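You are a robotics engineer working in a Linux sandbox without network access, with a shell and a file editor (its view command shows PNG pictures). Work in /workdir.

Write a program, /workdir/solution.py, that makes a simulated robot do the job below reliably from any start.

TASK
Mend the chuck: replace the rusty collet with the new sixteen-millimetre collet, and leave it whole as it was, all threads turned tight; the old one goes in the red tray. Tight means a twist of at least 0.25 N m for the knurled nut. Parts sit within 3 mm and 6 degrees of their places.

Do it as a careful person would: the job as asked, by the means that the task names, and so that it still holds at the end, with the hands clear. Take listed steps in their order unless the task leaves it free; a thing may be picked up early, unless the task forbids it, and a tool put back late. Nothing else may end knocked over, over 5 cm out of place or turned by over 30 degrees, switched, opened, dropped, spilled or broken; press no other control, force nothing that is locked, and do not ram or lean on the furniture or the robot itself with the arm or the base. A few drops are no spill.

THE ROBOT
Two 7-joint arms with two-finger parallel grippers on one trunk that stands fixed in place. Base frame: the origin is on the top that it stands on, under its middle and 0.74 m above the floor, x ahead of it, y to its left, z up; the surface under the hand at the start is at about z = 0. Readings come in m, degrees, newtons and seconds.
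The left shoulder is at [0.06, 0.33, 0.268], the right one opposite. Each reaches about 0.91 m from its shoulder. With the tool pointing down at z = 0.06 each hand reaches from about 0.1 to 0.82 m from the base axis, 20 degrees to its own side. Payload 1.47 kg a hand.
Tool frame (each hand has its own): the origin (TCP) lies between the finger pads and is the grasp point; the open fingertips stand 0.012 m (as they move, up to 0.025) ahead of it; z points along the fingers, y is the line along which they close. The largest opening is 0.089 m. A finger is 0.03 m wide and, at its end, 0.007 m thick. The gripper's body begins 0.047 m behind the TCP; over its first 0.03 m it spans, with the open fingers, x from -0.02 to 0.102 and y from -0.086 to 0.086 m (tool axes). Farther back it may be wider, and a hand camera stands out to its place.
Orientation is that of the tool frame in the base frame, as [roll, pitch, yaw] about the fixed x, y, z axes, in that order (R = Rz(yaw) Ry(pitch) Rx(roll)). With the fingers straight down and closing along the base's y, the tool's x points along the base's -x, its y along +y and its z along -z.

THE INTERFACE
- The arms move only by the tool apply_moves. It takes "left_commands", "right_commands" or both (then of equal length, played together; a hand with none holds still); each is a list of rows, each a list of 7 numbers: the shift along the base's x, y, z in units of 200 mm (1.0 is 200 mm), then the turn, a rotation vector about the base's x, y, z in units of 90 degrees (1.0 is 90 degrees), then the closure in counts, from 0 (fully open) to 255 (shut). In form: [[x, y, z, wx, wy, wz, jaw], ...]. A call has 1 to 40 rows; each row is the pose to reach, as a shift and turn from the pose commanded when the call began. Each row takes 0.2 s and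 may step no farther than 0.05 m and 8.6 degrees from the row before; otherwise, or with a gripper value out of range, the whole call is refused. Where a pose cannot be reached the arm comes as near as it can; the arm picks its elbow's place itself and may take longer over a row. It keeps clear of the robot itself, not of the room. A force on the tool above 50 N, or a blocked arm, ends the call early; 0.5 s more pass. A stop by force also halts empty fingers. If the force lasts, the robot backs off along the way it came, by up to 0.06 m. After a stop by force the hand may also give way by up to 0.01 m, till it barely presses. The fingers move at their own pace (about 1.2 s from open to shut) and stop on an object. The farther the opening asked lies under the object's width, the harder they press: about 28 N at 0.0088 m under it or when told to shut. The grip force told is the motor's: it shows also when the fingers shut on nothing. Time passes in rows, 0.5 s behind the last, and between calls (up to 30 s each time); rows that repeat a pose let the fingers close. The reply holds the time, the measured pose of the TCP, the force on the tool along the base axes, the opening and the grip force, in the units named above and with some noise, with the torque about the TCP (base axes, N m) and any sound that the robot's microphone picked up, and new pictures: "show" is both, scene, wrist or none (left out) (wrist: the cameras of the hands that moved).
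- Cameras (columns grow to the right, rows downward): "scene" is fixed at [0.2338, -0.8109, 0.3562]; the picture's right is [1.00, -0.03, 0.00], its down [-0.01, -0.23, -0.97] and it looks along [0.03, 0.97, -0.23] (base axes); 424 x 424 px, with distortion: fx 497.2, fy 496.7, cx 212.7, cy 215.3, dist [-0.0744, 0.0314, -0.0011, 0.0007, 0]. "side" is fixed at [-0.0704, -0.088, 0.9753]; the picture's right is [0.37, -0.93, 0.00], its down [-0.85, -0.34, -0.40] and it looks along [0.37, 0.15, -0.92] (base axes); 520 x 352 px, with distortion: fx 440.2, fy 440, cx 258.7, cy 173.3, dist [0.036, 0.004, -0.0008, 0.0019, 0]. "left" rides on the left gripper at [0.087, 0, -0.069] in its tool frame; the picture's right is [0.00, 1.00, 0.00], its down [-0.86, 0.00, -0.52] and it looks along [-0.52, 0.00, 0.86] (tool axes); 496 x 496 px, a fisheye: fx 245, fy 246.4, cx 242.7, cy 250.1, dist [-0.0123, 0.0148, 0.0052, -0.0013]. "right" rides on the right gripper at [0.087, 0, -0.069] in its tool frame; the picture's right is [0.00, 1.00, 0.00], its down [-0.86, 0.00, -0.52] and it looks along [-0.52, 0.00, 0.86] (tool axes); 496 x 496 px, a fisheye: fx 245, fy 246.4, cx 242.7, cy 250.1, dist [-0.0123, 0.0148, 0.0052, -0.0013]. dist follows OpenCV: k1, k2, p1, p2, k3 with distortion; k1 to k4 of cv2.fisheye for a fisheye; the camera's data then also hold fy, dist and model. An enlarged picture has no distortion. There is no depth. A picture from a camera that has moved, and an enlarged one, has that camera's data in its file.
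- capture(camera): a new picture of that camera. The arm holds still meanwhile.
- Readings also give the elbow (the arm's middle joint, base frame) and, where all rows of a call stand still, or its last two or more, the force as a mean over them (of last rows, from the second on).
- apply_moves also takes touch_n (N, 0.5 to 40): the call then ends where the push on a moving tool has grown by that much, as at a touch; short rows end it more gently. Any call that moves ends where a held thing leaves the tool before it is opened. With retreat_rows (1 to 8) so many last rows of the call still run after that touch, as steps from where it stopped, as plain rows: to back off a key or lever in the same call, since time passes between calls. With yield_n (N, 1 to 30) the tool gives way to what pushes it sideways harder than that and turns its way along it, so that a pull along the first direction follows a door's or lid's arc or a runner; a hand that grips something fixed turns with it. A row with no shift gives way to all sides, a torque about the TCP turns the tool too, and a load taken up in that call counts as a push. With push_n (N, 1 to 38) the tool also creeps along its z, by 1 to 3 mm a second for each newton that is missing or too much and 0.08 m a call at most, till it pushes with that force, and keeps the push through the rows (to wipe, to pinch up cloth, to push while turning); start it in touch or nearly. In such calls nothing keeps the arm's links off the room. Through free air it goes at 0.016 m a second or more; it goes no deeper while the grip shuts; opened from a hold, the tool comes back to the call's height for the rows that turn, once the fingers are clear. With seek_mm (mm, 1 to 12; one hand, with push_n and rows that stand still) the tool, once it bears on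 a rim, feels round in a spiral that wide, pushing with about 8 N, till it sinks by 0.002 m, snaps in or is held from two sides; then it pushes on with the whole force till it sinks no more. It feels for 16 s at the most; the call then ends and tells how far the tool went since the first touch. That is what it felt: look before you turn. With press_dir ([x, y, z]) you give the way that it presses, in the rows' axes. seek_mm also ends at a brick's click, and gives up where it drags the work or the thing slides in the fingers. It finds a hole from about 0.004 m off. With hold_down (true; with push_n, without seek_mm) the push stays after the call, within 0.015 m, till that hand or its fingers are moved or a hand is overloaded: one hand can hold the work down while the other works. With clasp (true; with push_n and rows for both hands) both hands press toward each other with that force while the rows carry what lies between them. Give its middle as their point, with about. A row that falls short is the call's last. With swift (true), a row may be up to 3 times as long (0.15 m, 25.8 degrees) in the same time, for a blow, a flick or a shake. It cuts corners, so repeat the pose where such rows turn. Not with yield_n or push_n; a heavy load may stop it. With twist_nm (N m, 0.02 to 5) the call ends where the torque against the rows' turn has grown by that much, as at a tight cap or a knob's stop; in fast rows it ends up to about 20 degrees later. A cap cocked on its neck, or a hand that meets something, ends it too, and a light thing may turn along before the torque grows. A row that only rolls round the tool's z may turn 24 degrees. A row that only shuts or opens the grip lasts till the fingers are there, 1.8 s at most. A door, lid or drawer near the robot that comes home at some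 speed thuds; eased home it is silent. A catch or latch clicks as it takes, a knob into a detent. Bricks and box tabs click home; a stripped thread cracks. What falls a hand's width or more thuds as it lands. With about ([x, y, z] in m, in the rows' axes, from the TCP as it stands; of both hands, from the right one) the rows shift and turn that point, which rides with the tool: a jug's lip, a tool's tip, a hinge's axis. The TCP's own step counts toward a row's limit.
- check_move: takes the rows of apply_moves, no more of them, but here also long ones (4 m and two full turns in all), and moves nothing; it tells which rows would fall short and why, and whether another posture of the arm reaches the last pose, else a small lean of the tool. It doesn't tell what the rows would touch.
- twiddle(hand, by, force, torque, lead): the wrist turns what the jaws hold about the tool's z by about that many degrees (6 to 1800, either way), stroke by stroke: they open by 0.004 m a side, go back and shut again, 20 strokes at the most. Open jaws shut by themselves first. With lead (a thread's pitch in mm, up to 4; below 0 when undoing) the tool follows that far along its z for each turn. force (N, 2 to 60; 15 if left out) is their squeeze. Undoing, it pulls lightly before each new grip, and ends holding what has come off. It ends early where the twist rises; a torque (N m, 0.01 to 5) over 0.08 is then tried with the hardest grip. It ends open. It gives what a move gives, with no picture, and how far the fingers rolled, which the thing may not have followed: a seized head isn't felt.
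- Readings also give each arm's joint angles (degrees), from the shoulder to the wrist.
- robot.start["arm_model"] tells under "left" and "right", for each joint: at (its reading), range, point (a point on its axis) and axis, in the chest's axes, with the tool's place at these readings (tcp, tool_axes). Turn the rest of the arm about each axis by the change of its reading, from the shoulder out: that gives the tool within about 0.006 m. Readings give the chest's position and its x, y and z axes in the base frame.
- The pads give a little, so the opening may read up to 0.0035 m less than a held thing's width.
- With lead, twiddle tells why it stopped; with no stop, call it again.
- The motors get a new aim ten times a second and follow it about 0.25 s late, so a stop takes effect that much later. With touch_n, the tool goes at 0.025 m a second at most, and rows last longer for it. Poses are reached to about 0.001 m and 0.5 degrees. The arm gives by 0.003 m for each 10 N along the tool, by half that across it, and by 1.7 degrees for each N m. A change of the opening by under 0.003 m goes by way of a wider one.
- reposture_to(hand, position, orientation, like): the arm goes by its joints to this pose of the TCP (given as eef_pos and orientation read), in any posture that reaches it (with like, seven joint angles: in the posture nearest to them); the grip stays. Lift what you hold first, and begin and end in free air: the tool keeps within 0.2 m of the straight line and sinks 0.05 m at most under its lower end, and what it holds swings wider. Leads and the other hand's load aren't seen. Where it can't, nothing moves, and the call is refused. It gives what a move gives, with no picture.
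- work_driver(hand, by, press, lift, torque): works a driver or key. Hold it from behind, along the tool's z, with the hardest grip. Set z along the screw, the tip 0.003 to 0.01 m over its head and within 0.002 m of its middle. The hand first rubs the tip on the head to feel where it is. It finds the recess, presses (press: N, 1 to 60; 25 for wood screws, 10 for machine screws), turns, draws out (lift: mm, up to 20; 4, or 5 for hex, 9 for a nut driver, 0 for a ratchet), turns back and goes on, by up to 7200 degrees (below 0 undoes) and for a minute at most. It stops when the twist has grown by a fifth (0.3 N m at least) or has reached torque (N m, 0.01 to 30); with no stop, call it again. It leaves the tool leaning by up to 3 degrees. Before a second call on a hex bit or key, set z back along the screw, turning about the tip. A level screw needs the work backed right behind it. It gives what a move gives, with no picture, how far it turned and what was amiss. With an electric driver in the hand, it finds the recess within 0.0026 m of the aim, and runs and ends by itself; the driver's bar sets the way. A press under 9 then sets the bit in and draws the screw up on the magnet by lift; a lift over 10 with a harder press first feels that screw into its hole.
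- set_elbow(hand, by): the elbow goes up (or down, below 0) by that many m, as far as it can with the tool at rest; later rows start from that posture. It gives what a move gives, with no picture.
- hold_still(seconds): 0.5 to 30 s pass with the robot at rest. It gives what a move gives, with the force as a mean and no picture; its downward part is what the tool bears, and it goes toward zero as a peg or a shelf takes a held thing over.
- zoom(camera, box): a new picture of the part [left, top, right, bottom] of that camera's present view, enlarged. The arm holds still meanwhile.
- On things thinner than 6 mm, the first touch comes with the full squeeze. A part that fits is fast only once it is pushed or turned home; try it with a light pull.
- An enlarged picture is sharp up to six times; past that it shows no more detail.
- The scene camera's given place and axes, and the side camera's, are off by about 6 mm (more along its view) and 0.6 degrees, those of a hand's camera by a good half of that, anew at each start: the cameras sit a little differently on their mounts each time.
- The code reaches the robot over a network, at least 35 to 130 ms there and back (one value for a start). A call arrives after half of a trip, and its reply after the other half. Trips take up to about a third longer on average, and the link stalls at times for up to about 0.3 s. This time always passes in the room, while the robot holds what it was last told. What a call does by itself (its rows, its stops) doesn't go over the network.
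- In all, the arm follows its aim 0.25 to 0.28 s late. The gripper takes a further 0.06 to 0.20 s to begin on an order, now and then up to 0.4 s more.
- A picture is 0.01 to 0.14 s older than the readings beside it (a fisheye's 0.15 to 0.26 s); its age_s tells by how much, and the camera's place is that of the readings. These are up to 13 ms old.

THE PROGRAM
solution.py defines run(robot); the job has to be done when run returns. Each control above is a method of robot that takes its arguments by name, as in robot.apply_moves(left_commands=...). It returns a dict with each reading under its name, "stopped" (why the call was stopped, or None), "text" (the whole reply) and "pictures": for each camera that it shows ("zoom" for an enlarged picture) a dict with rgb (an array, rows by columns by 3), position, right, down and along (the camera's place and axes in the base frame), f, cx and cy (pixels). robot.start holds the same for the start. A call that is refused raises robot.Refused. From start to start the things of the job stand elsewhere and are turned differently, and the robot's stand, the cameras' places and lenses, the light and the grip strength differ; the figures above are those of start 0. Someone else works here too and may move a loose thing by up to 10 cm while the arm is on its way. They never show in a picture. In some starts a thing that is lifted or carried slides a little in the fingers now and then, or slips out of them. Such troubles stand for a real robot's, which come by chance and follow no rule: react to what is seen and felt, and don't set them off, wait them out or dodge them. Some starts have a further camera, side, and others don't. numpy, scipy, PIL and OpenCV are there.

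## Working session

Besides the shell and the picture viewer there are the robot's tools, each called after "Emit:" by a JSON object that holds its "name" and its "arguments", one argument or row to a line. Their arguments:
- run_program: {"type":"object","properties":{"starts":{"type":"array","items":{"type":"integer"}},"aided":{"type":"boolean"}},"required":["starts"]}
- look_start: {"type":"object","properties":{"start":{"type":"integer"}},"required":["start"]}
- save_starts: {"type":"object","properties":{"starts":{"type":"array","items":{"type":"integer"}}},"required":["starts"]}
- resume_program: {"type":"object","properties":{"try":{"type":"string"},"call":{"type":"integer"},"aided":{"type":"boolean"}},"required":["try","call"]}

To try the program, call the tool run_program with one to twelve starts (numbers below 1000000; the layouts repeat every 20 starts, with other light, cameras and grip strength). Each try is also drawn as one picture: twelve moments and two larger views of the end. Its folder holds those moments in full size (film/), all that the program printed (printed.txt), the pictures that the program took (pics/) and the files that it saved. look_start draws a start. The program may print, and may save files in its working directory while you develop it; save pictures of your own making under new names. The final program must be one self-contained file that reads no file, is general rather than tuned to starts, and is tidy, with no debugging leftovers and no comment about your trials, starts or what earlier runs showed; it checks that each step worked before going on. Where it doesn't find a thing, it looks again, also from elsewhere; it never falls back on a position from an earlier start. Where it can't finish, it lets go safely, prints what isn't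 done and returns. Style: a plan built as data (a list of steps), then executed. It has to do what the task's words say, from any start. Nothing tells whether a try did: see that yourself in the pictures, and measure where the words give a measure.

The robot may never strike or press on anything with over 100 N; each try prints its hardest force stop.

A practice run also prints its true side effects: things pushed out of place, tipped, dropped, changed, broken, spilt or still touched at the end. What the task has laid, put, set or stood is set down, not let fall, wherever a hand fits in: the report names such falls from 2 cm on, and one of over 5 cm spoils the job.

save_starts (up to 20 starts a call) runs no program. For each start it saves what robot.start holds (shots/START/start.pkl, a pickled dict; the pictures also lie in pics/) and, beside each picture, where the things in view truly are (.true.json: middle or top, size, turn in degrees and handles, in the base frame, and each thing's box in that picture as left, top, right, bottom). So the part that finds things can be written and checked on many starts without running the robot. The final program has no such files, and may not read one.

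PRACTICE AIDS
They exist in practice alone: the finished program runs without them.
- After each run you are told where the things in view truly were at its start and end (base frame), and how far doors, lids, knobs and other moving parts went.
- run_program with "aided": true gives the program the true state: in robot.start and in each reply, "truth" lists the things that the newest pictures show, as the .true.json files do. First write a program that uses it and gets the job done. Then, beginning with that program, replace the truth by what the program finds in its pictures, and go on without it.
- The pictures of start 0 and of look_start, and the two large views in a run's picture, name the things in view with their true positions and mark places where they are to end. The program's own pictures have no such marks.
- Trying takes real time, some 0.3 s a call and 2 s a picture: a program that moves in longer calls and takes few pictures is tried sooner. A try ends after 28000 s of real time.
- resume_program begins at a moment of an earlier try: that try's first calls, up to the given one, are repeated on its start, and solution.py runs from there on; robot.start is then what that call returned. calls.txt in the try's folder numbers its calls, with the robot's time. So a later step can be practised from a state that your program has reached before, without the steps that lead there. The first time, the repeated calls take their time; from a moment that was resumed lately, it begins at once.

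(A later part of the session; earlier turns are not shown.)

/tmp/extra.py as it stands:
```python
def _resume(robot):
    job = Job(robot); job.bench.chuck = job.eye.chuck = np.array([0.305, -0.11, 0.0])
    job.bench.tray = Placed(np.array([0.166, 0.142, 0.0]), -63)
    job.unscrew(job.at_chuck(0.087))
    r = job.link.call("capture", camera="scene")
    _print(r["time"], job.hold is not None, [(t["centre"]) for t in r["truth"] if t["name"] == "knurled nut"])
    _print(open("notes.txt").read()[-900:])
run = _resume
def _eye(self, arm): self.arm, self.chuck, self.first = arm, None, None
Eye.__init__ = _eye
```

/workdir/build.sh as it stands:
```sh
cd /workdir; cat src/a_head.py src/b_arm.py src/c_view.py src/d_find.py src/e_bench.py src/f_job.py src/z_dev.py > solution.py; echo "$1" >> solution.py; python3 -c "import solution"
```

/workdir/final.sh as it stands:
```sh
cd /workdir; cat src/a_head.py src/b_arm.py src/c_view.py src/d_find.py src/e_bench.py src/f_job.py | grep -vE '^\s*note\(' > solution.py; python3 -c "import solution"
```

Emit:
{"name": "resume_program", "arguments": {
  "try": "051_start132",
  "call": 64,
  "aided": true
}}

```text
start 132: the program crashed; ended at 120 s after 0 calls; force stops 0; side effects: none; picture: runs/056_start132/film.png
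truly, at the start (base frame, m): sixteen-millimetre collet middle [0.319, -0.191, 0.021], turned -171.0 degrees; knurled nut middle [0.305, -0.11, 0.083], turned -90.0 degrees; rusty collet middle [0.305, -0.11, 0.072], turned -90.0 degrees; red tray top [0.166, 0.142, 0.004], turned -63.0 degrees; four-millimetre collet middle [0.387, -0.266, 0.029], turned -95.0 degrees; ten-millimetre collet middle [0.383, -0.32, 0.029], turned -78.0 degrees; collet block middle [0.379, -0.32, 0.01], turned -95.0 degrees; collet leaflet middle [0.526, 0.012, 0.133], turned -91.0 degrees; scrap tray middle [0.166, 0.142, 0.016], turned -63.0 degrees
truly, at the end (base frame, m): sixteen-millimetre collet middle [0.319, -0.191, 0.021], turned -171.0 degrees; knurled nut middle [0.305, -0.11, 0.087], turned -176.0 degrees; rusty collet middle [0.305, -0.11, 0.072], turned -90.0 degrees; red tray top [0.166, 0.142, 0.004], turned -63.0 degrees; four-millimetre collet middle [0.387, -0.266, 0.029], turned -95.0 degrees; collet leaflet middle [0.526, 0.012, 0.133], turned -91.0 degrees; ten-millimetre collet middle [0.383, -0.32, 0.029], turned -78.0 degrees; collet block middle [0.379, -0.32, 0.01], turned -95.0 degrees; scrap tray middle [0.166, 0.142, 0.016], turned -63.0 degrees
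Traceback (most recent call last):
  File "solution.py", line 1672, in _resume
    job.unscrew(job.at_chuck(0.087))
    ~~~~~~~~~~~^^^^^^^^^^^^^^^^^^^^^
  File "solution.py", line 1365, in unscrew
    self.grip_nut(height, 0)
    ~~~~~~~~~~~~~^^^^^^^^^^^
  File "solution.py", line 1341, in grip_nut
    self.travel(pose.backed())
    ~~~~~~~~~~~^^^^^^^^^^^^^^^
  File "solution.py", line 1061, in travel
    arm.move(*stations, goal, stride=0.025 if hold else 0.04)
    ~~~~~~~~^^^^^^^^^^^^^^^^^^^^^^^^^^^^^^^^^^^^^^^^^^^^^^^^^
  File "solution.py", line 242, in move
    stopped = self.follow(self.through((self.pose(), *stations), stride))
  File "solution.py", line 1612, in _slippery
    if not _rng: _rng.append(np.random.default_rng(int(abs(job.right.chain.tcp.sum() + job.eyes[job.right].lens.position.sum()) * 1e7) + SEED)); _rng.append({})
                                                                                       ^^^^^^^^^^^^^^^^^^^^^^^^
AttributeError: 'Eye' object has no attribute 'lens'
```

```bash
cd /workdir && echo "Arm.follow = _follow" >> /tmp/extra.py && sh build.sh "$(cat /tmp/extra.py)"
```

```text
(no output)
```

Emit:
{"name": "resume_program", "arguments": {
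  "try": "051_start132",
  "call": 64,
  "aided": true
}}

```text
start 132: the program ran to its end; ended at 138 s after 9 calls; force stops 0; side effects: ch nut is still touched; picture: runs/057_start132/film.png
truly, at the start (base frame, m): sixteen-millimetre collet middle [0.319, -0.191, 0.021], turned -171.0 degrees; knurled nut middle [0.305, -0.11, 0.083], turned -90.0 degrees; rusty collet middle [0.305, -0.11, 0.072], turned -90.0 degrees; red tray top [0.166, 0.142, 0.004], turned -63.0 degrees; four-millimetre collet middle [0.387, -0.266, 0.029], turned -95.0 degrees; ten-millimetre collet middle [0.383, -0.32, 0.029], turned -78.0 degrees; collet block middle [0.379, -0.32, 0.01], turned -95.0 degrees; collet leaflet middle [0.526, 0.012, 0.133], turned -91.0 degrees; scrap tray middle [0.166, 0.142, 0.016], turned -63.0 degrees
truly, at the end (base frame, m): sixteen-millimetre collet middle [0.319, -0.191, 0.021], turned -171.0 degrees; knurled nut middle [0.306, -0.109, 0.1], turned -46.0 degrees; rusty collet middle [0.305, -0.11, 0.072], turned -90.0 degrees; red tray top [0.166, 0.142, 0.004], turned -63.0 degrees; four-millimetre collet middle [0.387, -0.266, 0.029], turned -95.0 degrees; ten-millimetre collet middle [0.383, -0.32, 0.029], turned -78.0 degrees; collet block middle [0.379, -0.32, 0.01], turned -95.0 degrees; collet leaflet middle [0.526, 0.012, 0.133], turned -91.0 degrees; scrap tray middle [0.166, 0.142, 0.016], turned -63.0 degrees
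138.2 True [[0.306, -0.109, 0.1]]
131.0 r gap 0.0494 27.0 [-0.3 -0.2  0.3]
136.8 r stroke [-2.5 -1.9  1.8] 0.01 None
```

```bash
cd /workdir && sh final.sh; grep -nE "note\(|truth" solution.py; awk 'length>120' solution.py; cp solution.py old/final_058.py
```

```text
(no output)
```

Emit:
{"name": "run_program", "arguments": {
  "starts": [136,137,138,139,140,141,142,143,144,145,146,147]
}}

```text
start 136: the program ran to its end; ended at 444 s after 236 calls; force stops 0; side effects: none; picture: runs/058_start136/film.png
truly, at the start (base frame, m): sixteen-millimetre collet middle [0.242, -0.286, 0.021], turned -70.0 degrees; knurled nut middle [0.205, -0.01, 0.083], turned -90.0 degrees; rusty collet middle [0.205, -0.01, 0.072], turned -90.0 degrees; red tray top [0.256, 0.332, 0.004], turned -101.0 degrees; collet leaflet middle [0.449, 0.229, 0.133], turned -91.0 degrees; scrap tray middle [0.256, 0.332, 0.016], turned -101.0 degrees; ten-millimetre collet middle [0.178, -0.212, 0.029], turned -73.0 degrees; four-millimetre collet middle [0.177, -0.158, 0.029], turned -90.0 degrees; collet block middle [0.174, -0.212, 0.01], turned -90.0 degrees
truly, at the end (base frame, m): sixteen-millimetre collet middle [0.205, -0.01, 0.072], turned 14.0 degrees; knurled nut middle [0.205, -0.01, 0.082], turned 121.0 degrees; rusty collet middle [0.247, 0.307, 0.025], turned -132.0 degrees; red tray top [0.256, 0.332, 0.004], turned -101.0 degrees; collet leaflet middle [0.449, 0.229, 0.133], turned -91.0 degrees; four-millimetre collet middle [0.177, -0.158, 0.029], turned -90.0 degrees; ten-millimetre collet middle [0.178, -0.212, 0.029], turned -73.0 degrees; scrap tray middle [0.256, 0.332, 0.016], turned -101.0 degrees; collet block middle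 [0.174, -0.212, 0.01], turned -90.0 degrees
Could not unscrew the nut and set it aside: the right arm was stopped: stopped in row 15 (right hand): the held thing left the tool; the commanded pose is now the measured one.
Could not put the nut on its thread: the nut does not come along: stopped in row 8 (right hand): the held thing left the tool; the commanded pose is now the measured one.
Could not put the nut on its thread: the right arm was stopped: stopped in row 8 (right hand): the held thing left the tool; the commanded pose is now the measured one.
The nut is turned tight with 0.42 N m.
The chuck is mended.

start 137: the program ran to its end; ended at 351 s after 199 calls; force stops 0; side effects: none; picture: runs/058_start137/film.png
truly, at the start (base frame, m): sixteen-millimetre collet middle [0.204, -0.44, 0.021], turned -83.0 degrees; knurled nut middle [0.205, -0.11, 0.083], turned -90.0 degrees; rusty collet middle [0.205, -0.11, 0.072], turned -90.0 degrees; red tray top [0.276, 0.225, 0.004], turned -106.0 degrees; collet leaflet middle [0.502, -0.05, 0.133], turned -86.0 degrees; four-millimetre collet middle [0.188, -0.235, 0.029], turned -88.0 degrees; ten-millimetre collet middle [0.19, -0.289, 0.029], turned -71.0 degrees; scrap tray middle [0.276, 0.225, 0.016], turned -106.0 degrees; collet block middle [0.186, -0.289, 0.01], turned -88.0 degrees
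truly, at the end (base frame, m): sixteen-millimetre collet middle [0.205, -0.11, 0.072], turned 12.0 degrees; knurled nut middle [0.205, -0.11, 0.082], turned 23.0 degrees; rusty collet middle [0.277, 0.228, 0.025], turned -78.0 degrees; red tray top [0.276, 0.225, 0.004], turned -106.0 degrees; collet leaflet middle [0.502, -0.05, 0.133], turned -86.0 degrees; scrap tray middle [0.276, 0.225, 0.016], turned -106.0 degrees; four-millimetre collet middle [0.188, -0.235, 0.029], turned -88.0 degrees; ten-millimetre collet middle [0.19, -0.289, 0.029], turned -71.0 degrees
The nut is turned tight with 0.46 N m.
The chuck is mended.

start 138: the program ran to its end; ended at 337 s after 186 calls; force stops 0; side effects: none; picture: runs/058_start138/film.png
truly, at the start (base frame, m): sixteen-millimetre collet middle [0.278, -0.264, 0.021], turned -75.0 degrees; knurled nut middle [0.305, -0.11, 0.083], turned -90.0 degrees; rusty collet middle [0.305, -0.11, 0.072], turned -90.0 degrees; red tray top [0.321, 0.164, 0.004], turned -89.0 degrees; collet leaflet middle [0.608, 0.036, 0.133], turned -103.0 degrees; scrap tray middle [0.321, 0.164, 0.016], turned -89.0 degrees; ten-millimetre collet middle [0.195, -0.32, 0.029], turned -59.0 degrees; collet block middle [0.191, -0.321, 0.01], turned -76.0 degrees; four-millimetre collet middle [0.182, -0.268, 0.029], turned -76.0 degrees
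truly, at the end (base frame, m): sixteen-millimetre collet middle [0.305, -0.11, 0.072], turned -80.0 degrees; knurled nut middle [0.305, -0.11, 0.082], turned 22.0 degrees; rusty collet middle [0.319, 0.167, 0.025], turned -72.0 degrees; red tray top [0.321, 0.164, 0.004], turned -89.0 degrees; scrap tray middle [0.321, 0.164, 0.016], turned -89.0 degrees; four-millimetre collet middle [0.182, -0.268, 0.029], turned -76.0 degrees; ten-millimetre collet middle [0.195, -0.32, 0.029], turned -59.0 degrees
Could not seat the new collet in the chuck: the new collet is no longer where it was.
The nut is turned tight with 0.65 N m.
The chuck is mended.

start 139: the program ran to its end; ended at 335 s after 187 calls; force stops 0; side effects: none; picture: runs/058_start139/film.png
truly, at the start (base frame, m): sixteen-millimetre collet middle [0.048, -0.211, 0.021], turned -17.0 degrees; knurled nut middle [0.205, -0.01, 0.083], turned -90.0 degrees; rusty collet middle [0.205, -0.01, 0.072], turned -90.0 degrees; red tray top [0.323, 0.347, 0.004], turned -100.0 degrees; collet leaflet middle [0.499, 0.024, 0.133], turned -76.0 degrees; scrap tray middle [0.323, 0.347, 0.016], turned -100.0 degrees; four-millimetre collet middle [0.273, -0.179, 0.029], turned -76.0 degrees; ten-millimetre collet middle [0.286, -0.232, 0.029], turned -59.0 degrees; collet block middle [0.282, -0.233, 0.01], turned -76.0 degrees
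truly, at the end (base frame, m): sixteen-millimetre collet middle [0.205, -0.01, 0.072], turned -34.0 degrees; knurled nut middle [0.205, -0.01, 0.082], turned 123.0 degrees; rusty collet middle [0.322, 0.353, 0.025], turned -18.0 degrees; red tray top [0.323, 0.347, 0.004], turned -100.0 degrees; four-millimetre collet middle [0.273, -0.179, 0.029], turned -76.0 degrees; collet leaflet middle [0.499, 0.024, 0.133], turned -76.0 degrees; ten-millimetre collet middle [0.286, -0.232, 0.029], turned -59.0 degrees; scrap tray middle [0.323, 0.347, 0.016], turned -100.0 degrees; collet block middle [0.282, -0.233, 0.01], turned -76.0 degrees
The nut is turned tight with 0.39 N m.
The chuck is mended.

start 140: the program ran to its end; ended at 343 s after 204 calls; force stops 0; side effects: none; picture: runs/058_start140/film.png
truly, at the start (base frame, m): sixteen-millimetre collet middle [0.418, -0.244, 0.021], turned -34.0 degrees; knurled nut middle [0.305, -0.11, 0.083], turned -90.0 degrees; rusty collet middle [0.305, -0.11, 0.072], turned -90.0 degrees; red tray top [0.184, 0.197, 0.004], turned -114.0 degrees; collet leaflet middle [0.536, 0.068, 0.133], turned -106.0 degrees; four-millimetre collet middle [0.29, -0.263, 0.029], turned -115.0 degrees; ten-millimetre collet middle [0.267, -0.312, 0.029], turned -98.0 degrees; collet block middle [0.263, -0.31, 0.01], turned -115.0 degrees; scrap tray middle [0.184, 0.197, 0.016], turned -114.0 degrees
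truly, at the end (base frame, m): sixteen-millimetre collet middle [0.306, -0.11, 0.072], turned 28.0 degrees; knurled nut middle [0.305, -0.11, 0.082], turned 6.0 degrees; rusty collet middle [0.185, 0.2, 0.025], turned -148.0 degrees; red tray top [0.184, 0.197, 0.004], turned -114.0 degrees; four-millimetre collet middle [0.29, -0.263, 0.029], turned -115.0 degrees; collet leaflet middle [0.536, 0.068, 0.133], turned -106.0 degrees; ten-millimetre collet middle [0.267, -0.312, 0.029], turned -98.0 degrees; collet block middle [0.263, -0.31, 0.01], turned -115.0 degrees
Could not seat the new collet in the chuck: the new collet is no longer where it was.
The nut is turned tight with 0.66 N m.
The chuck is mended.

start 141: the program ran to its end; ended at 549 s after 304 calls; force stops 0; side effects: none; picture: runs/058_start141/film.png
truly, at the start (base frame, m): sixteen-millimetre collet middle [0.202, -0.197, 0.021], turned 70.0 degrees; knurled nut middle [0.305, -0.16, 0.083], turned -90.0 degrees; rusty collet middle [0.305, -0.16, 0.072], turned -90.0 degrees; red tray top [0.357, 0.234, 0.004], turned -121.0 degrees; collet leaflet middle [0.527, -0.179, 0.133], turned -97.0 degrees; four-millimetre collet middle [0.223, -0.298, 0.029], turned -106.0 degrees; ten-millimetre collet middle [0.208, -0.35, 0.029], turned -89.0 degrees; collet block middle [0.204, -0.349, 0.01], turned -106.0 degrees; scrap tray middle [0.357, 0.234, 0.016], turned -121.0 degrees
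truly, at the end (base frame, m): sixteen-millimetre collet middle [0.305, -0.16, 0.072], turned -171.0 degrees; knurled nut middle [0.305, -0.16, 0.082], turned 22.0 degrees; rusty collet middle [0.35, 0.221, 0.025], turned -62.0 degrees; red tray top [0.357, 0.234, 0.004], turned -121.0 degrees; collet leaflet middle [0.527, -0.179, 0.133], turned -97.0 degrees; scrap tray middle [0.357, 0.234, 0.016], turned -121.0 degrees; four-millimetre collet middle [0.223, -0.298, 0.029], turned -106.0 degrees; ten-millimetre collet middle [0.208, -0.35, 0.029], turned -89.0 degrees
Could not unscrew the nut and set it aside: the right arm was stopped: stopped in row 21 (right hand): the held thing left the tool; the commanded pose is now the measured one.
Could not seat the new collet in the chuck: the new collet has left the fingers.
Could not seat the new collet in the chuck: the right arm was stopped: stopped in row 19 (right hand): the held thing left the tool; the commanded pose is now the measured one.
Could not seat the new collet in the chuck: the fingers met something on the way in.
Could not seat the new collet in the chuck: the right arm was stopped: stopped in row 14 (right hand): the held thing left the tool; the commanded pose is now the measured one.
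Could not seat the new collet in the chuck: the right arm was stopped: stopped in row 8 (right hand): the held thing left the tool; the commanded pose is now the measured one.
Could not seat the new collet in the chuck: the fingers closed to 0.000 m, not on the new collet.
The nut is turned tight with 0.61 N m.
The chuck is mended.

start 142: the program ran to its end; ended at 391 s after 219 calls; force stops 0; side effects: none; picture: runs/058_start142/film.png
truly, at the start (base frame, m): sixteen-millimetre collet middle [0.372, -0.211, 0.021], turned -146.0 degrees; knurled nut middle [0.305, -0.11, 0.083], turned -90.0 degrees; rusty collet middle [0.305, -0.11, 0.072], turned -90.0 degrees; red tray top [0.305, 0.182, 0.004], turned -105.0 degrees; ten-millimetre collet middle [0.259, -0.319, 0.029], turned -86.0 degrees; four-millimetre collet middle [0.271, -0.266, 0.029], turned -103.0 degrees; collet block middle [0.255, -0.318, 0.01], turned -103.0 degrees; scrap tray middle [0.305, 0.182, 0.016], turned -105.0 degrees; collet leaflet middle [0.604, -0.133, 0.133], turned -104.0 degrees
truly, at the end (base frame, m): sixteen-millimetre collet middle [0.305, -0.11, 0.072], turned 12.0 degrees; knurled nut middle [0.305, -0.11, 0.082], turned -135.0 degrees; rusty collet middle [0.308, 0.187, 0.025], turned -70.0 degrees; red tray top [0.305, 0.182, 0.004], turned -105.0 degrees; four-millimetre collet middle [0.271, -0.266, 0.029], turned -103.0 degrees; collet leaflet middle [0.604, -0.133, 0.133], turned -104.0 degrees; ten-millimetre collet middle [0.259, -0.319, 0.029], turned -86.0 degrees; scrap tray middle [0.305, 0.182, 0.016], turned -105.0 degrees; collet block middle [0.255, -0.318, 0.01], turned -103.0 degrees
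Could not unscrew the nut and set it aside: the right arm was stopped: stopped in row 11 (right hand): the held thing left the tool; the commanded pose is now the measured one.
Could not seat the new collet in the chuck: the new collet is no longer where it was.
Could not seat the new collet in the chuck: the right arm was stopped: stopped in row 9 (right hand): the held thing left the tool; the commanded pose is now the measured one.
The nut is turned tight with 0.44 N m.
The chuck is mended.

start 143: the program ran to its end; ended at 334 s after 192 calls; force stops 0; side effects: none; picture: runs/058_start143/film.png
truly, at the start (base frame, m): sixteen-millimetre collet middle [0.37, -0.264, 0.021], turned 97.0 degrees; knurled nut middle [0.305, -0.11, 0.083], turned -90.0 degrees; rusty collet middle [0.305, -0.11, 0.072], turned -90.0 degrees; red tray top [0.291, 0.152, 0.004], turned -113.0 degrees; collet leaflet middle [0.583, 0.03, 0.133], turned -79.0 degrees; scrap tray middle [0.291, 0.152, 0.016], turned -113.0 degrees
truly, at the end (base frame, m): sixteen-millimetre collet middle [0.306, -0.11, 0.072], turned 126.0 degrees; knurled nut middle [0.305, -0.11, 0.082], turned 25.0 degrees; rusty collet middle [0.286, 0.158, 0.025], turned -68.0 degrees; red tray top [0.291, 0.152, 0.004], turned -113.0 degrees; four-millimetre collet middle [0.189, -0.242, 0.029], turned -72.0 degrees; ten-millimetre collet middle [0.206, -0.293, 0.029], turned -55.0 degrees; scrap tray middle [0.291, 0.152, 0.016], turned -113.0 degrees; collet leaflet middle [0.583, 0.03, 0.133], turned -79.0 degrees; collet block middle [0.202, -0.294, 0.01], turned -72.0 degrees
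The nut is turned tight with 0.71 N m.
The chuck is mended.

start 144: the program ran to its end; ended at 334 s after 195 calls; force stops 0; side effects: none; picture: runs/058_start144/film.png
truly, at the start (base frame, m): sixteen-millimetre collet middle [0.197, -0.4, 0.021], turned 55.0 degrees; knurled nut middle [0.305, -0.11, 0.083], turned -90.0 degrees; rusty collet middle [0.305, -0.11, 0.072], turned -90.0 degrees; red tray top [0.198, 0.15, 0.004], turned -104.0 degrees; collet leaflet middle [0.566, -0.047, 0.133], turned -91.0 degrees; four-millimetre collet middle [0.417, -0.218, 0.029], turned -90.0 degrees; ten-millimetre collet middle [0.417, -0.272, 0.029], turned -73.0 degrees; collet block middle [0.413, -0.272, 0.01], turned -90.0 degrees
truly, at the end (base frame, m): sixteen-millimetre collet middle [0.305, -0.109, 0.072], turned 123.0 degrees; knurled nut middle [0.305, -0.11, 0.082], turned 25.0 degrees; rusty collet middle [0.198, 0.151, 0.025], turned -59.0 degrees; red tray top [0.198, 0.15, 0.004], turned -104.0 degrees; four-millimetre collet middle [0.417, -0.218, 0.029], turned -90.0 degrees; ten-millimetre collet middle [0.417, -0.272, 0.029], turned -73.0 degrees; collet block middle [0.413, -0.272, 0.01], turned -90.0 degrees; collet leaflet middle [0.566, -0.047, 0.133], turned -91.0 degrees
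The nut is turned tight with 0.69 N m.
The chuck is mended.

start 145: the program ran to its end; ended at 352 s after 202 calls; force stops 0; side effects: none; picture: runs/058_start145/film.png
truly, at the start (base frame, m): sixteen-millimetre collet middle [0.372, -0.219, 0.021], turned -20.0 degrees; knurled nut middle [0.305, -0.11, 0.083], turned -90.0 degrees; rusty collet middle [0.305, -0.11, 0.072], turned -90.0 degrees; red tray top [0.324, 0.296, 0.004], turned -84.0 degrees; collet leaflet middle [0.596, -0.022, 0.133], turned -84.0 degrees; scrap tray middle [0.324, 0.296, 0.016], turned -84.0 degrees; ten-millimetre collet middle [0.197, -0.257, 0.029], turned -63.0 degrees; four-millimetre collet middle [0.188, -0.204, 0.029], turned -80.0 degrees; collet block middle [0.193, -0.258, 0.01], turned -80.0 degrees
truly, at the end (base frame, m): sixteen-millimetre collet middle [0.305, -0.109, 0.072], turned 1.0 degrees; knurled nut middle [0.305, -0.11, 0.082], turned -65.0 degrees; rusty collet middle [0.323, 0.289, 0.025], turned -37.0 degrees; red tray top [0.324, 0.296, 0.004], turned -84.0 degrees; scrap tray middle [0.324, 0.296, 0.016], turned -84.0 degrees; ten-millimetre collet middle [0.197, -0.257, 0.029], turned -63.0 degrees; four-millimetre collet middle [0.188, -0.204, 0.029], turned -80.0 degrees; collet leaflet middle [0.596, -0.022, 0.133], turned -84.0 degrees; collet block middle [0.193, -0.258, 0.01], turned -80.0 degrees
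The nut is turned tight with 0.51 N m.
The chuck is mended.

start 146: the program ran to its end; ended at 316 s after 179 calls; force stops 0; side effects: none; picture: runs/058_start146/film.png
truly, at the start (base frame, m): sixteen-millimetre collet middle [0.161, -0.137, 0.021], turned -47.0 degrees; knurled nut middle [0.305, -0.11, 0.083], turned -90.0 degrees; rusty collet middle [0.305, -0.11, 0.072], turned -90.0 degrees; red tray top [0.199, 0.216, 0.004], turned -64.0 degrees; collet leaflet middle [0.534, 0.082, 0.133], turned -75.0 degrees; scrap tray middle [0.199, 0.216, 0.016], turned -64.0 degrees; four-millimetre collet middle [0.366, -0.27, 0.029], turned -60.0 degrees; ten-millimetre collet middle [0.393, -0.317, 0.029], turned -43.0 degrees; collet block middle [0.389, -0.319, 0.01], turned -60.0 degrees
truly, at the end (base frame, m): sixteen-millimetre collet middle [0.305, -0.11, 0.072], turned -65.0 degrees; knurled nut middle [0.305, -0.11, 0.082], turned -5.0 degrees; rusty collet middle [0.199, 0.216, 0.025], turned -134.0 degrees; red tray top [0.199, 0.216, 0.004], turned -64.0 degrees; four-millimetre collet middle [0.366, -0.27, 0.029], turned -60.0 degrees; collet leaflet middle [0.534, 0.082, 0.133], turned -75.0 degrees; ten-millimetre collet middle [0.393, -0.317, 0.029], turned -43.0 degrees; collet block middle [0.389, -0.319, 0.01], turned -60.0 degrees; scrap tray middle [0.199, 0.216, 0.016], turned -64.0 degrees
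The nut is turned tight with 0.63 N m.
The chuck is mended.

start 147: the program ran to its end; ended at 340 s after 187 calls; force stops 0; side effects: none; picture: runs/058_start147/film.png
truly, at the start (base frame, m): sixteen-millimetre collet middle [0.26, -0.06, 0.021], turned 82.0 degrees; knurled nut middle [0.255, -0.16, 0.083], turned -90.0 degrees; rusty collet middle [0.255, -0.16, 0.072], turned -90.0 degrees; red tray top [0.221, 0.242, 0.004], turned -54.0 degrees; collet leaflet middle [0.518, -0.013, 0.133], turned -95.0 degrees; four-millimetre collet middle [0.294, -0.299, 0.029], turned -103.0 degrees; ten-millimetre collet middle [0.282, -0.352, 0.029], turned -86.0 degrees; collet block middle [0.279, -0.351, 0.01], turned -103.0 degrees; scrap tray middle [0.221, 0.242, 0.016], turned -54.0 degrees
truly, at the end (base frame, m): sixteen-millimetre collet middle [0.255, -0.16, 0.072], turned 47.0 degrees; knurled nut middle [0.255, -0.16, 0.082], turned 89.0 degrees; rusty collet middle [0.221, 0.241, 0.025], turned -133.0 degrees; red tray top [0.221, 0.242, 0.004], turned -54.0 degrees; four-millimetre collet middle [0.294, -0.299, 0.029], turned -103.0 degrees; collet leaflet middle [0.518, -0.013, 0.133], turned -95.0 degrees; ten-millimetre collet middle [0.282, -0.352, 0.029], turned -86.0 degrees; collet block middle [0.279, -0.351, 0.01], turned -103.0 degrees; scrap tray middle [0.221, 0.242, 0.016], turned -54.0 degrees
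The nut is turned tight with 0.66 N m.
The chuck is mended.
```

View /workdir/runs/058_start141/film.png

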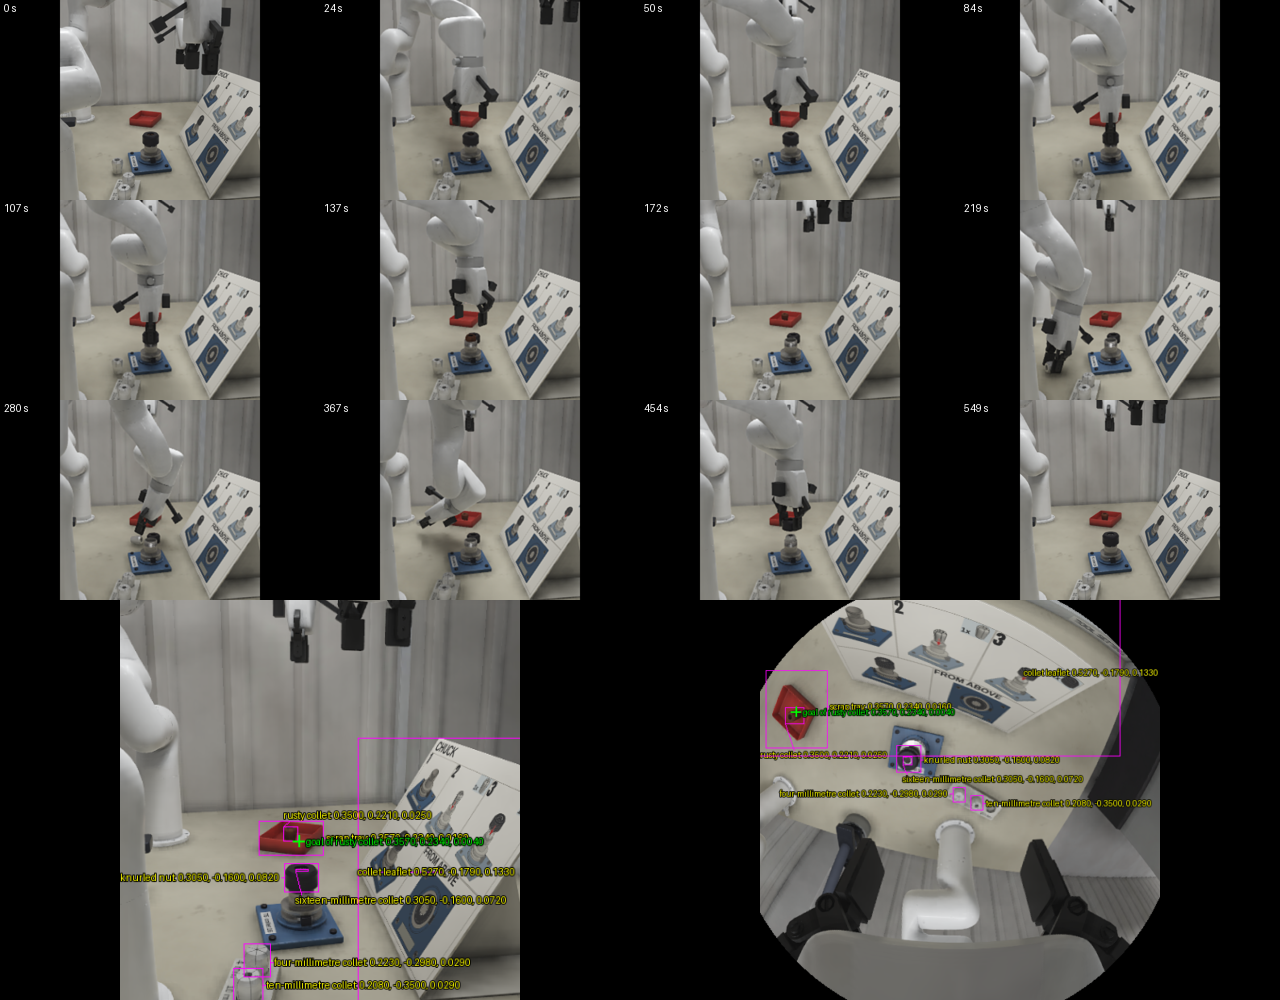

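Emit:
{"name": "run_program", "arguments": {
  "starts": [148,149,150,151,152,153,154,155,156,157,158,159]
}}

```text
start 148: the program ran to its end; ended at 503 s after 280 calls; force stops 0; side effects: none; picture: runs/059_start148/film.png
truly, at the start (base frame, m): sixteen-millimetre collet middle [0.049, -0.209, 0.021], turned 44.0 degrees; knurled nut middle [0.209, 0.06, 0.083], turned -135.0 degrees; rusty collet middle [0.209, 0.06, 0.072], turned -135.0 degrees; red tray top [0.378, 0.389, 0.004], turned -130.0 degrees; collet leaflet middle [0.522, 0.037, 0.133], turned -125.0 degrees; scrap tray middle [0.378, 0.389, 0.016], turned -130.0 degrees; four-millimetre collet middle [0.192, -0.065, 0.029], turned -110.0 degrees; ten-millimetre collet middle [0.173, -0.116, 0.029], turned -93.0 degrees; collet block middle [0.169, -0.114, 0.01], turned -110.0 degrees
truly, at the end (base frame, m): sixteen-millimetre collet middle [0.064, -0.24, 0.015], turned 137.0 degrees; knurled nut middle [0.317, 0.123, 0.014], turned 23.0 degrees; rusty collet middle [0.38, 0.394, 0.025], turned -63.0 degrees; red tray top [0.379, 0.389, 0.004], turned -130.0 degrees; ten-millimetre collet middle [0.173, -0.116, 0.029], turned -94.0 degrees; four-millimetre collet middle [0.192, -0.065, 0.029], turned -110.0 degrees; collet block middle [0.169, -0.114, 0.01], turned -110.0 degrees; collet leaflet middle [0.522, 0.037, 0.133], turned -125.0 degrees; scrap tray middle [0.379, 0.389, 0.016], turned -130.0 degrees
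Could not unscrew the nut and set it aside: the right arm was stopped: stopped in row 21 (right hand): the held thing left the tool; the commanded pose is now the measured one.
Could not seat the new collet in the chuck: the new collet does not come along: stopped in row 4 (right hand): the force on the tool changed by as much as was asked; the commanded pose now lies on the row's line, as far along as the tool got.
Could not seat the new collet in the chuck: the fingers met something on the way in.
Could not seat the new collet in the chuck: the fingers met something on the way in.
Could not seat the new collet in the chuck: the fingers met something on the way in.
Could not seat the new collet in the chuck: the fingers met something on the way in.
Could not seat the new collet in the chuck: the fingers met something on the way in.
Could not seat the new collet in the chuck: the fingers met something on the way in.
Could not seat the new collet in the chuck: the fingers met something on the way in.
Could not seat the new collet in the chuck: the fingers met something on the way in.
Could not seat the new collet in the chuck: the fingers met something on the way in.
Could not seat the new collet in the chuck: the fingers met something on the way in.
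Could not seat the new collet in the chuck: the fingers met something on the way in.
Could not seat the new collet in the chuck: the fingers met something on the way in.
Could not seat the new collet in the chuck: the fingers met something on the way in.
Could not seat the new collet in the chuck: the fingers met something on the way in.
Could not seat the new collet in the chuck: the fingers met something on the way in.
Could not seat the new collet in the chuck: the fingers met something on the way in.
Could not seat the new collet in the chuck: the fingers met something on the way in.
Could not seat the new collet in the chuck: the fingers met something on the way in.
Could not seat the new collet in the chuck: the fingers met something on the way in.
Not done: seat the new collet in the chuck; put the nut on its thread; turn the nut tight; take the hands clear.

start 149: the program ran to its end; ended at 322 s after 176 calls; force stops 0; side effects: none; picture: runs/059_start149/film.png
truly, at the start (base frame, m): sixteen-millimetre collet middle [0.242, -0.295, 0.021], turned -84.0 degrees; knurled nut middle [0.255, -0.01, 0.083], turned -90.0 degrees; rusty collet middle [0.255, -0.01, 0.072], turned -90.0 degrees; red tray top [0.356, 0.336, 0.004], turned -58.0 degrees; four-millimetre collet middle [0.371, -0.139, 0.029], turned -116.0 degrees; ten-millimetre collet middle [0.347, -0.187, 0.029], turned -99.0 degrees; collet leaflet middle [0.555, -0.034, 0.133], turned -85.0 degrees; scrap tray middle [0.356, 0.336, 0.016], turned -58.0 degrees; collet block middle [0.344, -0.186, 0.01], turned -116.0 degrees
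truly, at the end (base frame, m): sixteen-millimetre collet middle [0.255, -0.01, 0.072], turned -37.0 degrees; knurled nut middle [0.255, -0.01, 0.082], turned 31.0 degrees; rusty collet middle [0.355, 0.341, 0.025], turned -22.0 degrees; red tray top [0.356, 0.336, 0.004], turned -58.0 degrees; ten-millimetre collet middle [0.347, -0.187, 0.029], turned -99.0 degrees; four-millimetre collet middle [0.371, -0.139, 0.029], turned -116.0 degrees; collet block middle [0.344, -0.186, 0.01], turned -116.0 degrees; collet leaflet middle [0.555, -0.034, 0.133], turned -85.0 degrees
The nut is turned tight with 0.55 N m.
The chuck is mended.

start 150: the program ran to its end; ended at 323 s after 178 calls; force stops 0; side effects: none; picture: runs/059_start150/film.png
truly, at the start (base frame, m): sixteen-millimetre collet middle [0.39, -0.062, 0.021], turned -61.0 degrees; knurled nut middle [0.305, -0.01, 0.083], turned -90.0 degrees; rusty collet middle [0.305, -0.01, 0.072], turned -90.0 degrees; red tray top [0.226, 0.406, 0.004], turned -125.0 degrees; four-millimetre collet middle [0.332, -0.136, 0.029], turned -104.0 degrees; collet leaflet middle [0.547, 0.086, 0.133], turned -89.0 degrees; ten-millimetre collet middle [0.319, -0.189, 0.029], turned -87.0 degrees; collet block middle [0.315, -0.188, 0.01], turned -104.0 degrees; scrap tray middle [0.226, 0.406, 0.016], turned -125.0 degrees
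truly, at the end (base frame, m): sixteen-millimetre collet middle [0.305, -0.01, 0.072], turned 40.0 degrees; knurled nut middle [0.305, -0.01, 0.082], turned 54.0 degrees; rusty collet middle [0.226, 0.413, 0.025], turned -12.0 degrees; red tray top [0.226, 0.406, 0.004], turned -125.0 degrees; four-millimetre collet middle [0.332, -0.136, 0.029], turned -104.0 degrees; ten-millimetre collet middle [0.319, -0.189, 0.029], turned -87.0 degrees; collet leaflet middle [0.547, 0.086, 0.133], turned -89.0 degrees; collet block middle [0.315, -0.188, 0.01], turned -104.0 degrees
The nut is turned tight with 0.54 N m.
The chuck is mended.

start 151: the program ran to its end; ended at 330 s after 187 calls; force stops 0; side effects: none; picture: runs/059_start151/film.png
truly, at the start (base frame, m): sixteen-millimetre collet middle [0.173, -0.483, 0.021], turned -90.0 degrees; knurled nut middle [0.205, -0.16, 0.083], turned -90.0 degrees; rusty collet middle [0.205, -0.16, 0.072], turned -90.0 degrees; red tray top [0.175, 0.23, 0.004], turned -93.0 degrees; collet leaflet middle [0.471, -0.189, 0.133], turned -85.0 degrees; four-millimetre collet middle [0.301, -0.29, 0.029], turned -106.0 degrees; ten-millimetre collet middle [0.286, -0.342, 0.029], turned -89.0 degrees; collet block middle [0.282, -0.341, 0.01], turned -106.0 degrees
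truly, at the end (base frame, m): sixteen-millimetre collet middle [0.205, -0.161, 0.072], turned 28.0 degrees; knurled nut middle [0.205, -0.16, 0.082], turned 71.0 degrees; rusty collet middle [0.17, 0.236, 0.025], turned -57.0 degrees; red tray top [0.175, 0.23, 0.004], turned -93.0 degrees; collet leaflet middle [0.471, -0.189, 0.133], turned -85.0 degrees; four-millimetre collet middle [0.301, -0.29, 0.029], turned -106.0 degrees; ten-millimetre collet middle [0.286, -0.342, 0.029], turned -89.0 degrees
The nut is turned tight with 0.38 N m.
The chuck is mended.

start 152: the program ran to its end; ended at 365 s after 205 calls; force stops 0; side effects: none; picture: runs/059_start152/film.png
truly, at the start (base frame, m): sixteen-millimetre collet middle [0.319, -0.191, 0.021], turned -171.0 degrees; knurled nut middle [0.305, -0.11, 0.083], turned -90.0 degrees; rusty collet middle [0.305, -0.11, 0.072], turned -90.0 degrees; red tray top [0.166, 0.142, 0.004], turned -63.0 degrees; collet leaflet middle [0.526, 0.012, 0.133], turned -91.0 degrees; ten-millimetre collet middle [0.383, -0.32, 0.029], turned -78.0 degrees; four-millimetre collet middle [0.387, -0.266, 0.029], turned -95.0 degrees; collet block middle [0.379, -0.32, 0.01], turned -95.0 degrees; scrap tray middle [0.166, 0.142, 0.016], turned -63.0 degrees
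truly, at the end (base frame, m): sixteen-millimetre collet middle [0.305, -0.11, 0.072], turned -63.0 degrees; knurled nut middle [0.305, -0.11, 0.082], turned -111.0 degrees; rusty collet middle [0.166, 0.142, 0.025], turned -55.0 degrees; red tray top [0.166, 0.142, 0.004], turned -63.0 degrees; four-millimetre collet middle [0.387, -0.266, 0.029], turned -95.0 degrees; ten-millimetre collet middle [0.383, -0.32, 0.029], turned -78.0 degrees; collet block middle [0.379, -0.32, 0.01], turned -95.0 degrees; collet leaflet middle [0.526, 0.012, 0.133], turned -91.0 degrees
Could not seat the new collet in the chuck: the new collet does not come along: stopped in row 3 (right hand): the held thing left the tool; the commanded pose is now the measured one.
Could not put the nut on its thread: the nut is no longer where it was.
The nut is turned tight with 0.57 N m.
The chuck is mended.

start 153: the program ran to its end; ended at 341 s after 204 calls; force stops 0; side effects: none; picture: runs/059_start153/film.png
truly, at the start (base frame, m): sixteen-millimetre collet middle [0.172, -0.171, 0.021], turned 168.0 degrees; knurled nut middle [0.305, -0.16, 0.083], turned -90.0 degrees; rusty collet middle [0.305, -0.16, 0.072], turned -90.0 degrees; red tray top [0.195, 0.098, 0.004], turned -113.0 degrees; ten-millimetre collet middle [0.322, -0.376, 0.029], turned -57.0 degrees; four-millimetre collet middle [0.307, -0.324, 0.029], turned -74.0 degrees; collet block middle [0.318, -0.377, 0.01], turned -74.0 degrees; collet leaflet middle [0.565, -0.079, 0.133], turned -110.0 degrees; scrap tray middle [0.195, 0.098, 0.016], turned -113.0 degrees
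truly, at the end (base frame, m): sixteen-millimetre collet middle [0.305, -0.161, 0.072], turned 148.0 degrees; knurled nut middle [0.305, -0.16, 0.082], turned 29.0 degrees; rusty collet middle [0.193, 0.102, 0.025], turned -61.0 degrees; red tray top [0.195, 0.098, 0.004], turned -113.0 degrees; four-millimetre collet middle [0.307, -0.324, 0.029], turned -74.0 degrees; ten-millimetre collet middle [0.322, -0.376, 0.029], turned -57.0 degrees; collet leaflet middle [0.565, -0.079, 0.133], turned -110.0 degrees; collet block middle [0.318, -0.377, 0.01], turned -74.0 degrees
Could not put the rusty collet in the red tray: the rusty collet does not come along: stopped in row 3 (right hand): the held thing left the tool; the commanded pose is now the measured one.
The nut is turned tight with 0.61 N m.
The chuck is mended.

start 154: the program ran to its end; ended at 321 s after 189 calls; force stops 0; side effects: none; picture: runs/059_start154/film.png
truly, at the start (base frame, m): sixteen-millimetre collet middle [0.235, -0.031, 0.021], turned 66.0 degrees; knurled nut middle [0.279, 0.131, 0.083], turned -135.0 degrees; rusty collet middle [0.279, 0.131, 0.072], turned -135.0 degrees; red tray top [0.499, 0.505, 0.004], turned -129.0 degrees; collet leaflet middle [0.559, 0.127, 0.133], turned -126.0 degrees; scrap tray middle [0.499, 0.505, 0.016], turned -129.0 degrees
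truly, at the end (base frame, m): sixteen-millimetre collet middle [0.279, 0.131, 0.072], turned 93.0 degrees; knurled nut middle [0.279, 0.131, 0.082], turned -18.0 degrees; rusty collet middle [0.498, 0.513, 0.025], turned -145.0 degrees; red tray top [0.499, 0.505, 0.004], turned -129.0 degrees; collet leaflet middle [0.559, 0.127, 0.133], turned -126.0 degrees
The nut is turned tight with 0.51 N m.
The chuck is mended.

start 155: the program ran to its end; ended at 358 s after 208 calls; force stops 0; side effects: none; picture: runs/059_start155/film.png
truly, at the start (base frame, m): sixteen-millimetre collet middle [0.289, -0.083, 0.021], turned -13.0 degrees; knurled nut middle [0.305, 0.04, 0.083], turned -90.0 degrees; rusty collet middle [0.305, 0.04, 0.072], turned -90.0 degrees; red tray top [0.388, 0.39, 0.004], turned -84.0 degrees; collet leaflet middle [0.588, 0.063, 0.133], turned -79.0 degrees; ten-millimetre collet middle [0.194, -0.142, 0.029], turned -47.0 degrees; four-millimetre collet middle [0.17, -0.093, 0.029], turned -64.0 degrees; scrap tray middle [0.388, 0.39, 0.016], turned -84.0 degrees; collet block middle [0.19, -0.144, 0.01], turned -64.0 degrees
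truly, at the end (base frame, m): sixteen-millimetre collet middle [0.305, 0.04, 0.072], turned 43.0 degrees; knurled nut middle [0.305, 0.04, 0.082], turned 51.0 degrees; rusty collet middle [0.385, 0.403, 0.018], turned 68.0 degrees; red tray top [0.386, 0.401, 0.004], turned -85.0 degrees; ten-millimetre collet middle [0.194, -0.142, 0.029], turned -47.0 degrees; four-millimetre collet middle [0.17, -0.093, 0.029], turned -64.0 degrees; collet block middle [0.19, -0.144, 0.01], turned -64.0 degrees; collet leaflet middle [0.588, 0.063, 0.133], turned -79.0 degrees; scrap tray middle [0.386, 0.401, 0.016], turned -85.0 degrees
Could not put the rusty collet in the red tray: the left arm was stopped: stopped in row 19 (left hand): the held thing left the tool; the commanded pose is now the measured one.
The nut is turned tight with 0.49 N m.
The chuck is mended.

start 156: the program ran to its end; ended at 333 s after 191 calls; force stops 0; side effects: none; picture: runs/059_start156/film.png
truly, at the start (base frame, m): sixteen-millimetre collet middle [0.242, -0.286, 0.021], turned -70.0 degrees; knurled nut middle [0.205, -0.01, 0.083], turned -90.0 degrees; rusty collet middle [0.205, -0.01, 0.072], turned -90.0 degrees; red tray top [0.256, 0.332, 0.004], turned -101.0 degrees; collet leaflet middle [0.449, 0.229, 0.133], turned -91.0 degrees; four-millimetre collet middle [0.177, -0.158, 0.029], turned -90.0 degrees; ten-millimetre collet middle [0.178, -0.212, 0.029], turned -73.0 degrees; scrap tray middle [0.256, 0.332, 0.016], turned -101.0 degrees; collet block middle [0.174, -0.212, 0.01], turned -90.0 degrees
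truly, at the end (base frame, m): sixteen-millimetre collet middle [0.205, -0.01, 0.072], turned 11.0 degrees; knurled nut middle [0.205, -0.01, 0.082], turned 32.0 degrees; rusty collet middle [0.251, 0.315, 0.025], turned -127.0 degrees; red tray top [0.256, 0.332, 0.004], turned -101.0 degrees; collet leaflet middle [0.449, 0.229, 0.133], turned -91.0 degrees; four-millimetre collet middle [0.177, -0.158, 0.029], turned -90.0 degrees; ten-millimetre collet middle [0.178, -0.212, 0.029], turned -73.0 degrees; scrap tray middle [0.256, 0.332, 0.016], turned -101.0 degrees; collet block middle [0.174, -0.212, 0.01], turned -90.0 degrees
The nut is turned tight with 0.34 N m.
The chuck is mended.

start 157: the program ran to its end; ended at 334 s after 204 calls; force stops 0; side effects: none; picture: runs/059_start157/film.png
truly, at the start (base frame, m): sixteen-millimetre collet middle [0.204, -0.44, 0.021], turned -83.0 degrees; knurled nut middle [0.205, -0.11, 0.083], turned -90.0 degrees; rusty collet middle [0.205, -0.11, 0.072], turned -90.0 degrees; red tray top [0.277, 0.225, 0.004], turned -106.0 degrees; collet leaflet middle [0.502, -0.05, 0.133], turned -86.0 degrees; scrap tray middle [0.277, 0.225, 0.016], turned -106.0 degrees; four-millimetre collet middle [0.188, -0.235, 0.029], turned -88.0 degrees; ten-millimetre collet middle [0.19, -0.289, 0.029], turned -71.0 degrees; collet block middle [0.186, -0.289, 0.01], turned -88.0 degrees
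truly, at the end (base frame, m): sixteen-millimetre collet middle [0.205, -0.11, 0.072], turned 12.0 degrees; knurled nut middle [0.205, -0.11, 0.082], turned -30.0 degrees; rusty collet middle [0.274, 0.23, 0.025], turned -77.0 degrees; red tray top [0.277, 0.225, 0.004], turned -106.0 degrees; collet leaflet middle [0.502, -0.05, 0.133], turned -86.0 degrees; scrap tray middle [0.277, 0.225, 0.016], turned -106.0 degrees; four-millimetre collet middle [0.188, -0.235, 0.029], turned -88.0 degrees; ten-millimetre collet middle [0.19, -0.289, 0.029], turned -71.0 degrees
The nut is turned tight with 0.58 N m.
The chuck is mended.

start 158: the program ran to its end; ended at 304 s after 177 calls; force stops 0; side effects: none; picture: runs/059_start158/film.png
truly, at the start (base frame, m): sixteen-millimetre collet middle [0.278, -0.264, 0.021], turned -75.0 degrees; knurled nut middle [0.305, -0.11, 0.083], turned -90.0 degrees; rusty collet middle [0.305, -0.11, 0.072], turned -90.0 degrees; red tray top [0.321, 0.164, 0.004], turned -89.0 degrees; collet leaflet middle [0.608, 0.036, 0.133], turned -103.0 degrees; ten-millimetre collet middle [0.195, -0.32, 0.029], turned -59.0 degrees; four-millimetre collet middle [0.182, -0.268, 0.029], turned -76.0 degrees; collet block middle [0.191, -0.321, 0.01], turned -76.0 degrees; scrap tray middle [0.321, 0.164, 0.016], turned -89.0 degrees
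truly, at the end (base frame, m): sixteen-millimetre collet middle [0.305, -0.11, 0.072], turned -50.0 degrees; knurled nut middle [0.305, -0.11, 0.082], turned 32.0 degrees; rusty collet middle [0.319, 0.166, 0.025], turned -70.0 degrees; red tray top [0.321, 0.164, 0.004], turned -89.0 degrees; scrap tray middle [0.321, 0.164, 0.016], turned -89.0 degrees; four-millimetre collet middle [0.182, -0.268, 0.029], turned -76.0 degrees; ten-millimetre collet middle [0.195, -0.32, 0.029], turned -59.0 degrees
The nut is turned tight with 0.56 N m.
The chuck is mended.

start 159: the program ran to its end; ended at 409 s after 238 calls; force stops 0; side effects: none; picture: runs/059_start159/film.png
truly, at the start (base frame, m): sixteen-millimetre collet middle [0.048, -0.211, 0.021], turned -17.0 degrees; knurled nut middle [0.205, -0.01, 0.083], turned -90.0 degrees; rusty collet middle [0.205, -0.01, 0.072], turned -90.0 degrees; red tray top [0.323, 0.347, 0.004], turned -100.0 degrees; collet leaflet middle [0.499, 0.024, 0.133], turned -76.0 degrees; scrap tray middle [0.323, 0.347, 0.016], turned -100.0 degrees; four-millimetre collet middle [0.273, -0.179, 0.029], turned -76.0 degrees; ten-millimetre collet middle [0.286, -0.232, 0.029], turned -59.0 degrees; collet block middle [0.282, -0.233, 0.01], turned -76.0 degrees
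truly, at the end (base frame, m): sixteen-millimetre collet middle [0.205, -0.009, 0.072], turned -84.0 degrees; knurled nut middle [0.205, -0.01, 0.082], turned 62.0 degrees; rusty collet middle [0.326, 0.351, 0.025], turned -18.0 degrees; red tray top [0.323, 0.347, 0.004], turned -100.0 degrees; four-millimetre collet middle [0.273, -0.179, 0.029], turned -76.0 degrees; collet leaflet middle [0.499, 0.024, 0.133], turned -76.0 degrees; ten-millimetre collet middle [0.286, -0.232, 0.029], turned -59.0 degrees; scrap tray middle [0.323, 0.347, 0.016], turned -100.0 degrees; collet block middle [0.282, -0.233, 0.01], turned -76.0 degrees
Could not seat the new collet in the chuck: the new collet does not come along: stopped in row 8 (right hand): the held thing left the tool; the commanded pose is now the measured one.
Could not put the nut on its thread: the nut does not come along: stopped in row 8 (right hand): the held thing left the tool; the commanded pose is now the measured one.
The nut is turned tight with 0.43 N m.
The chuck is mended.
```

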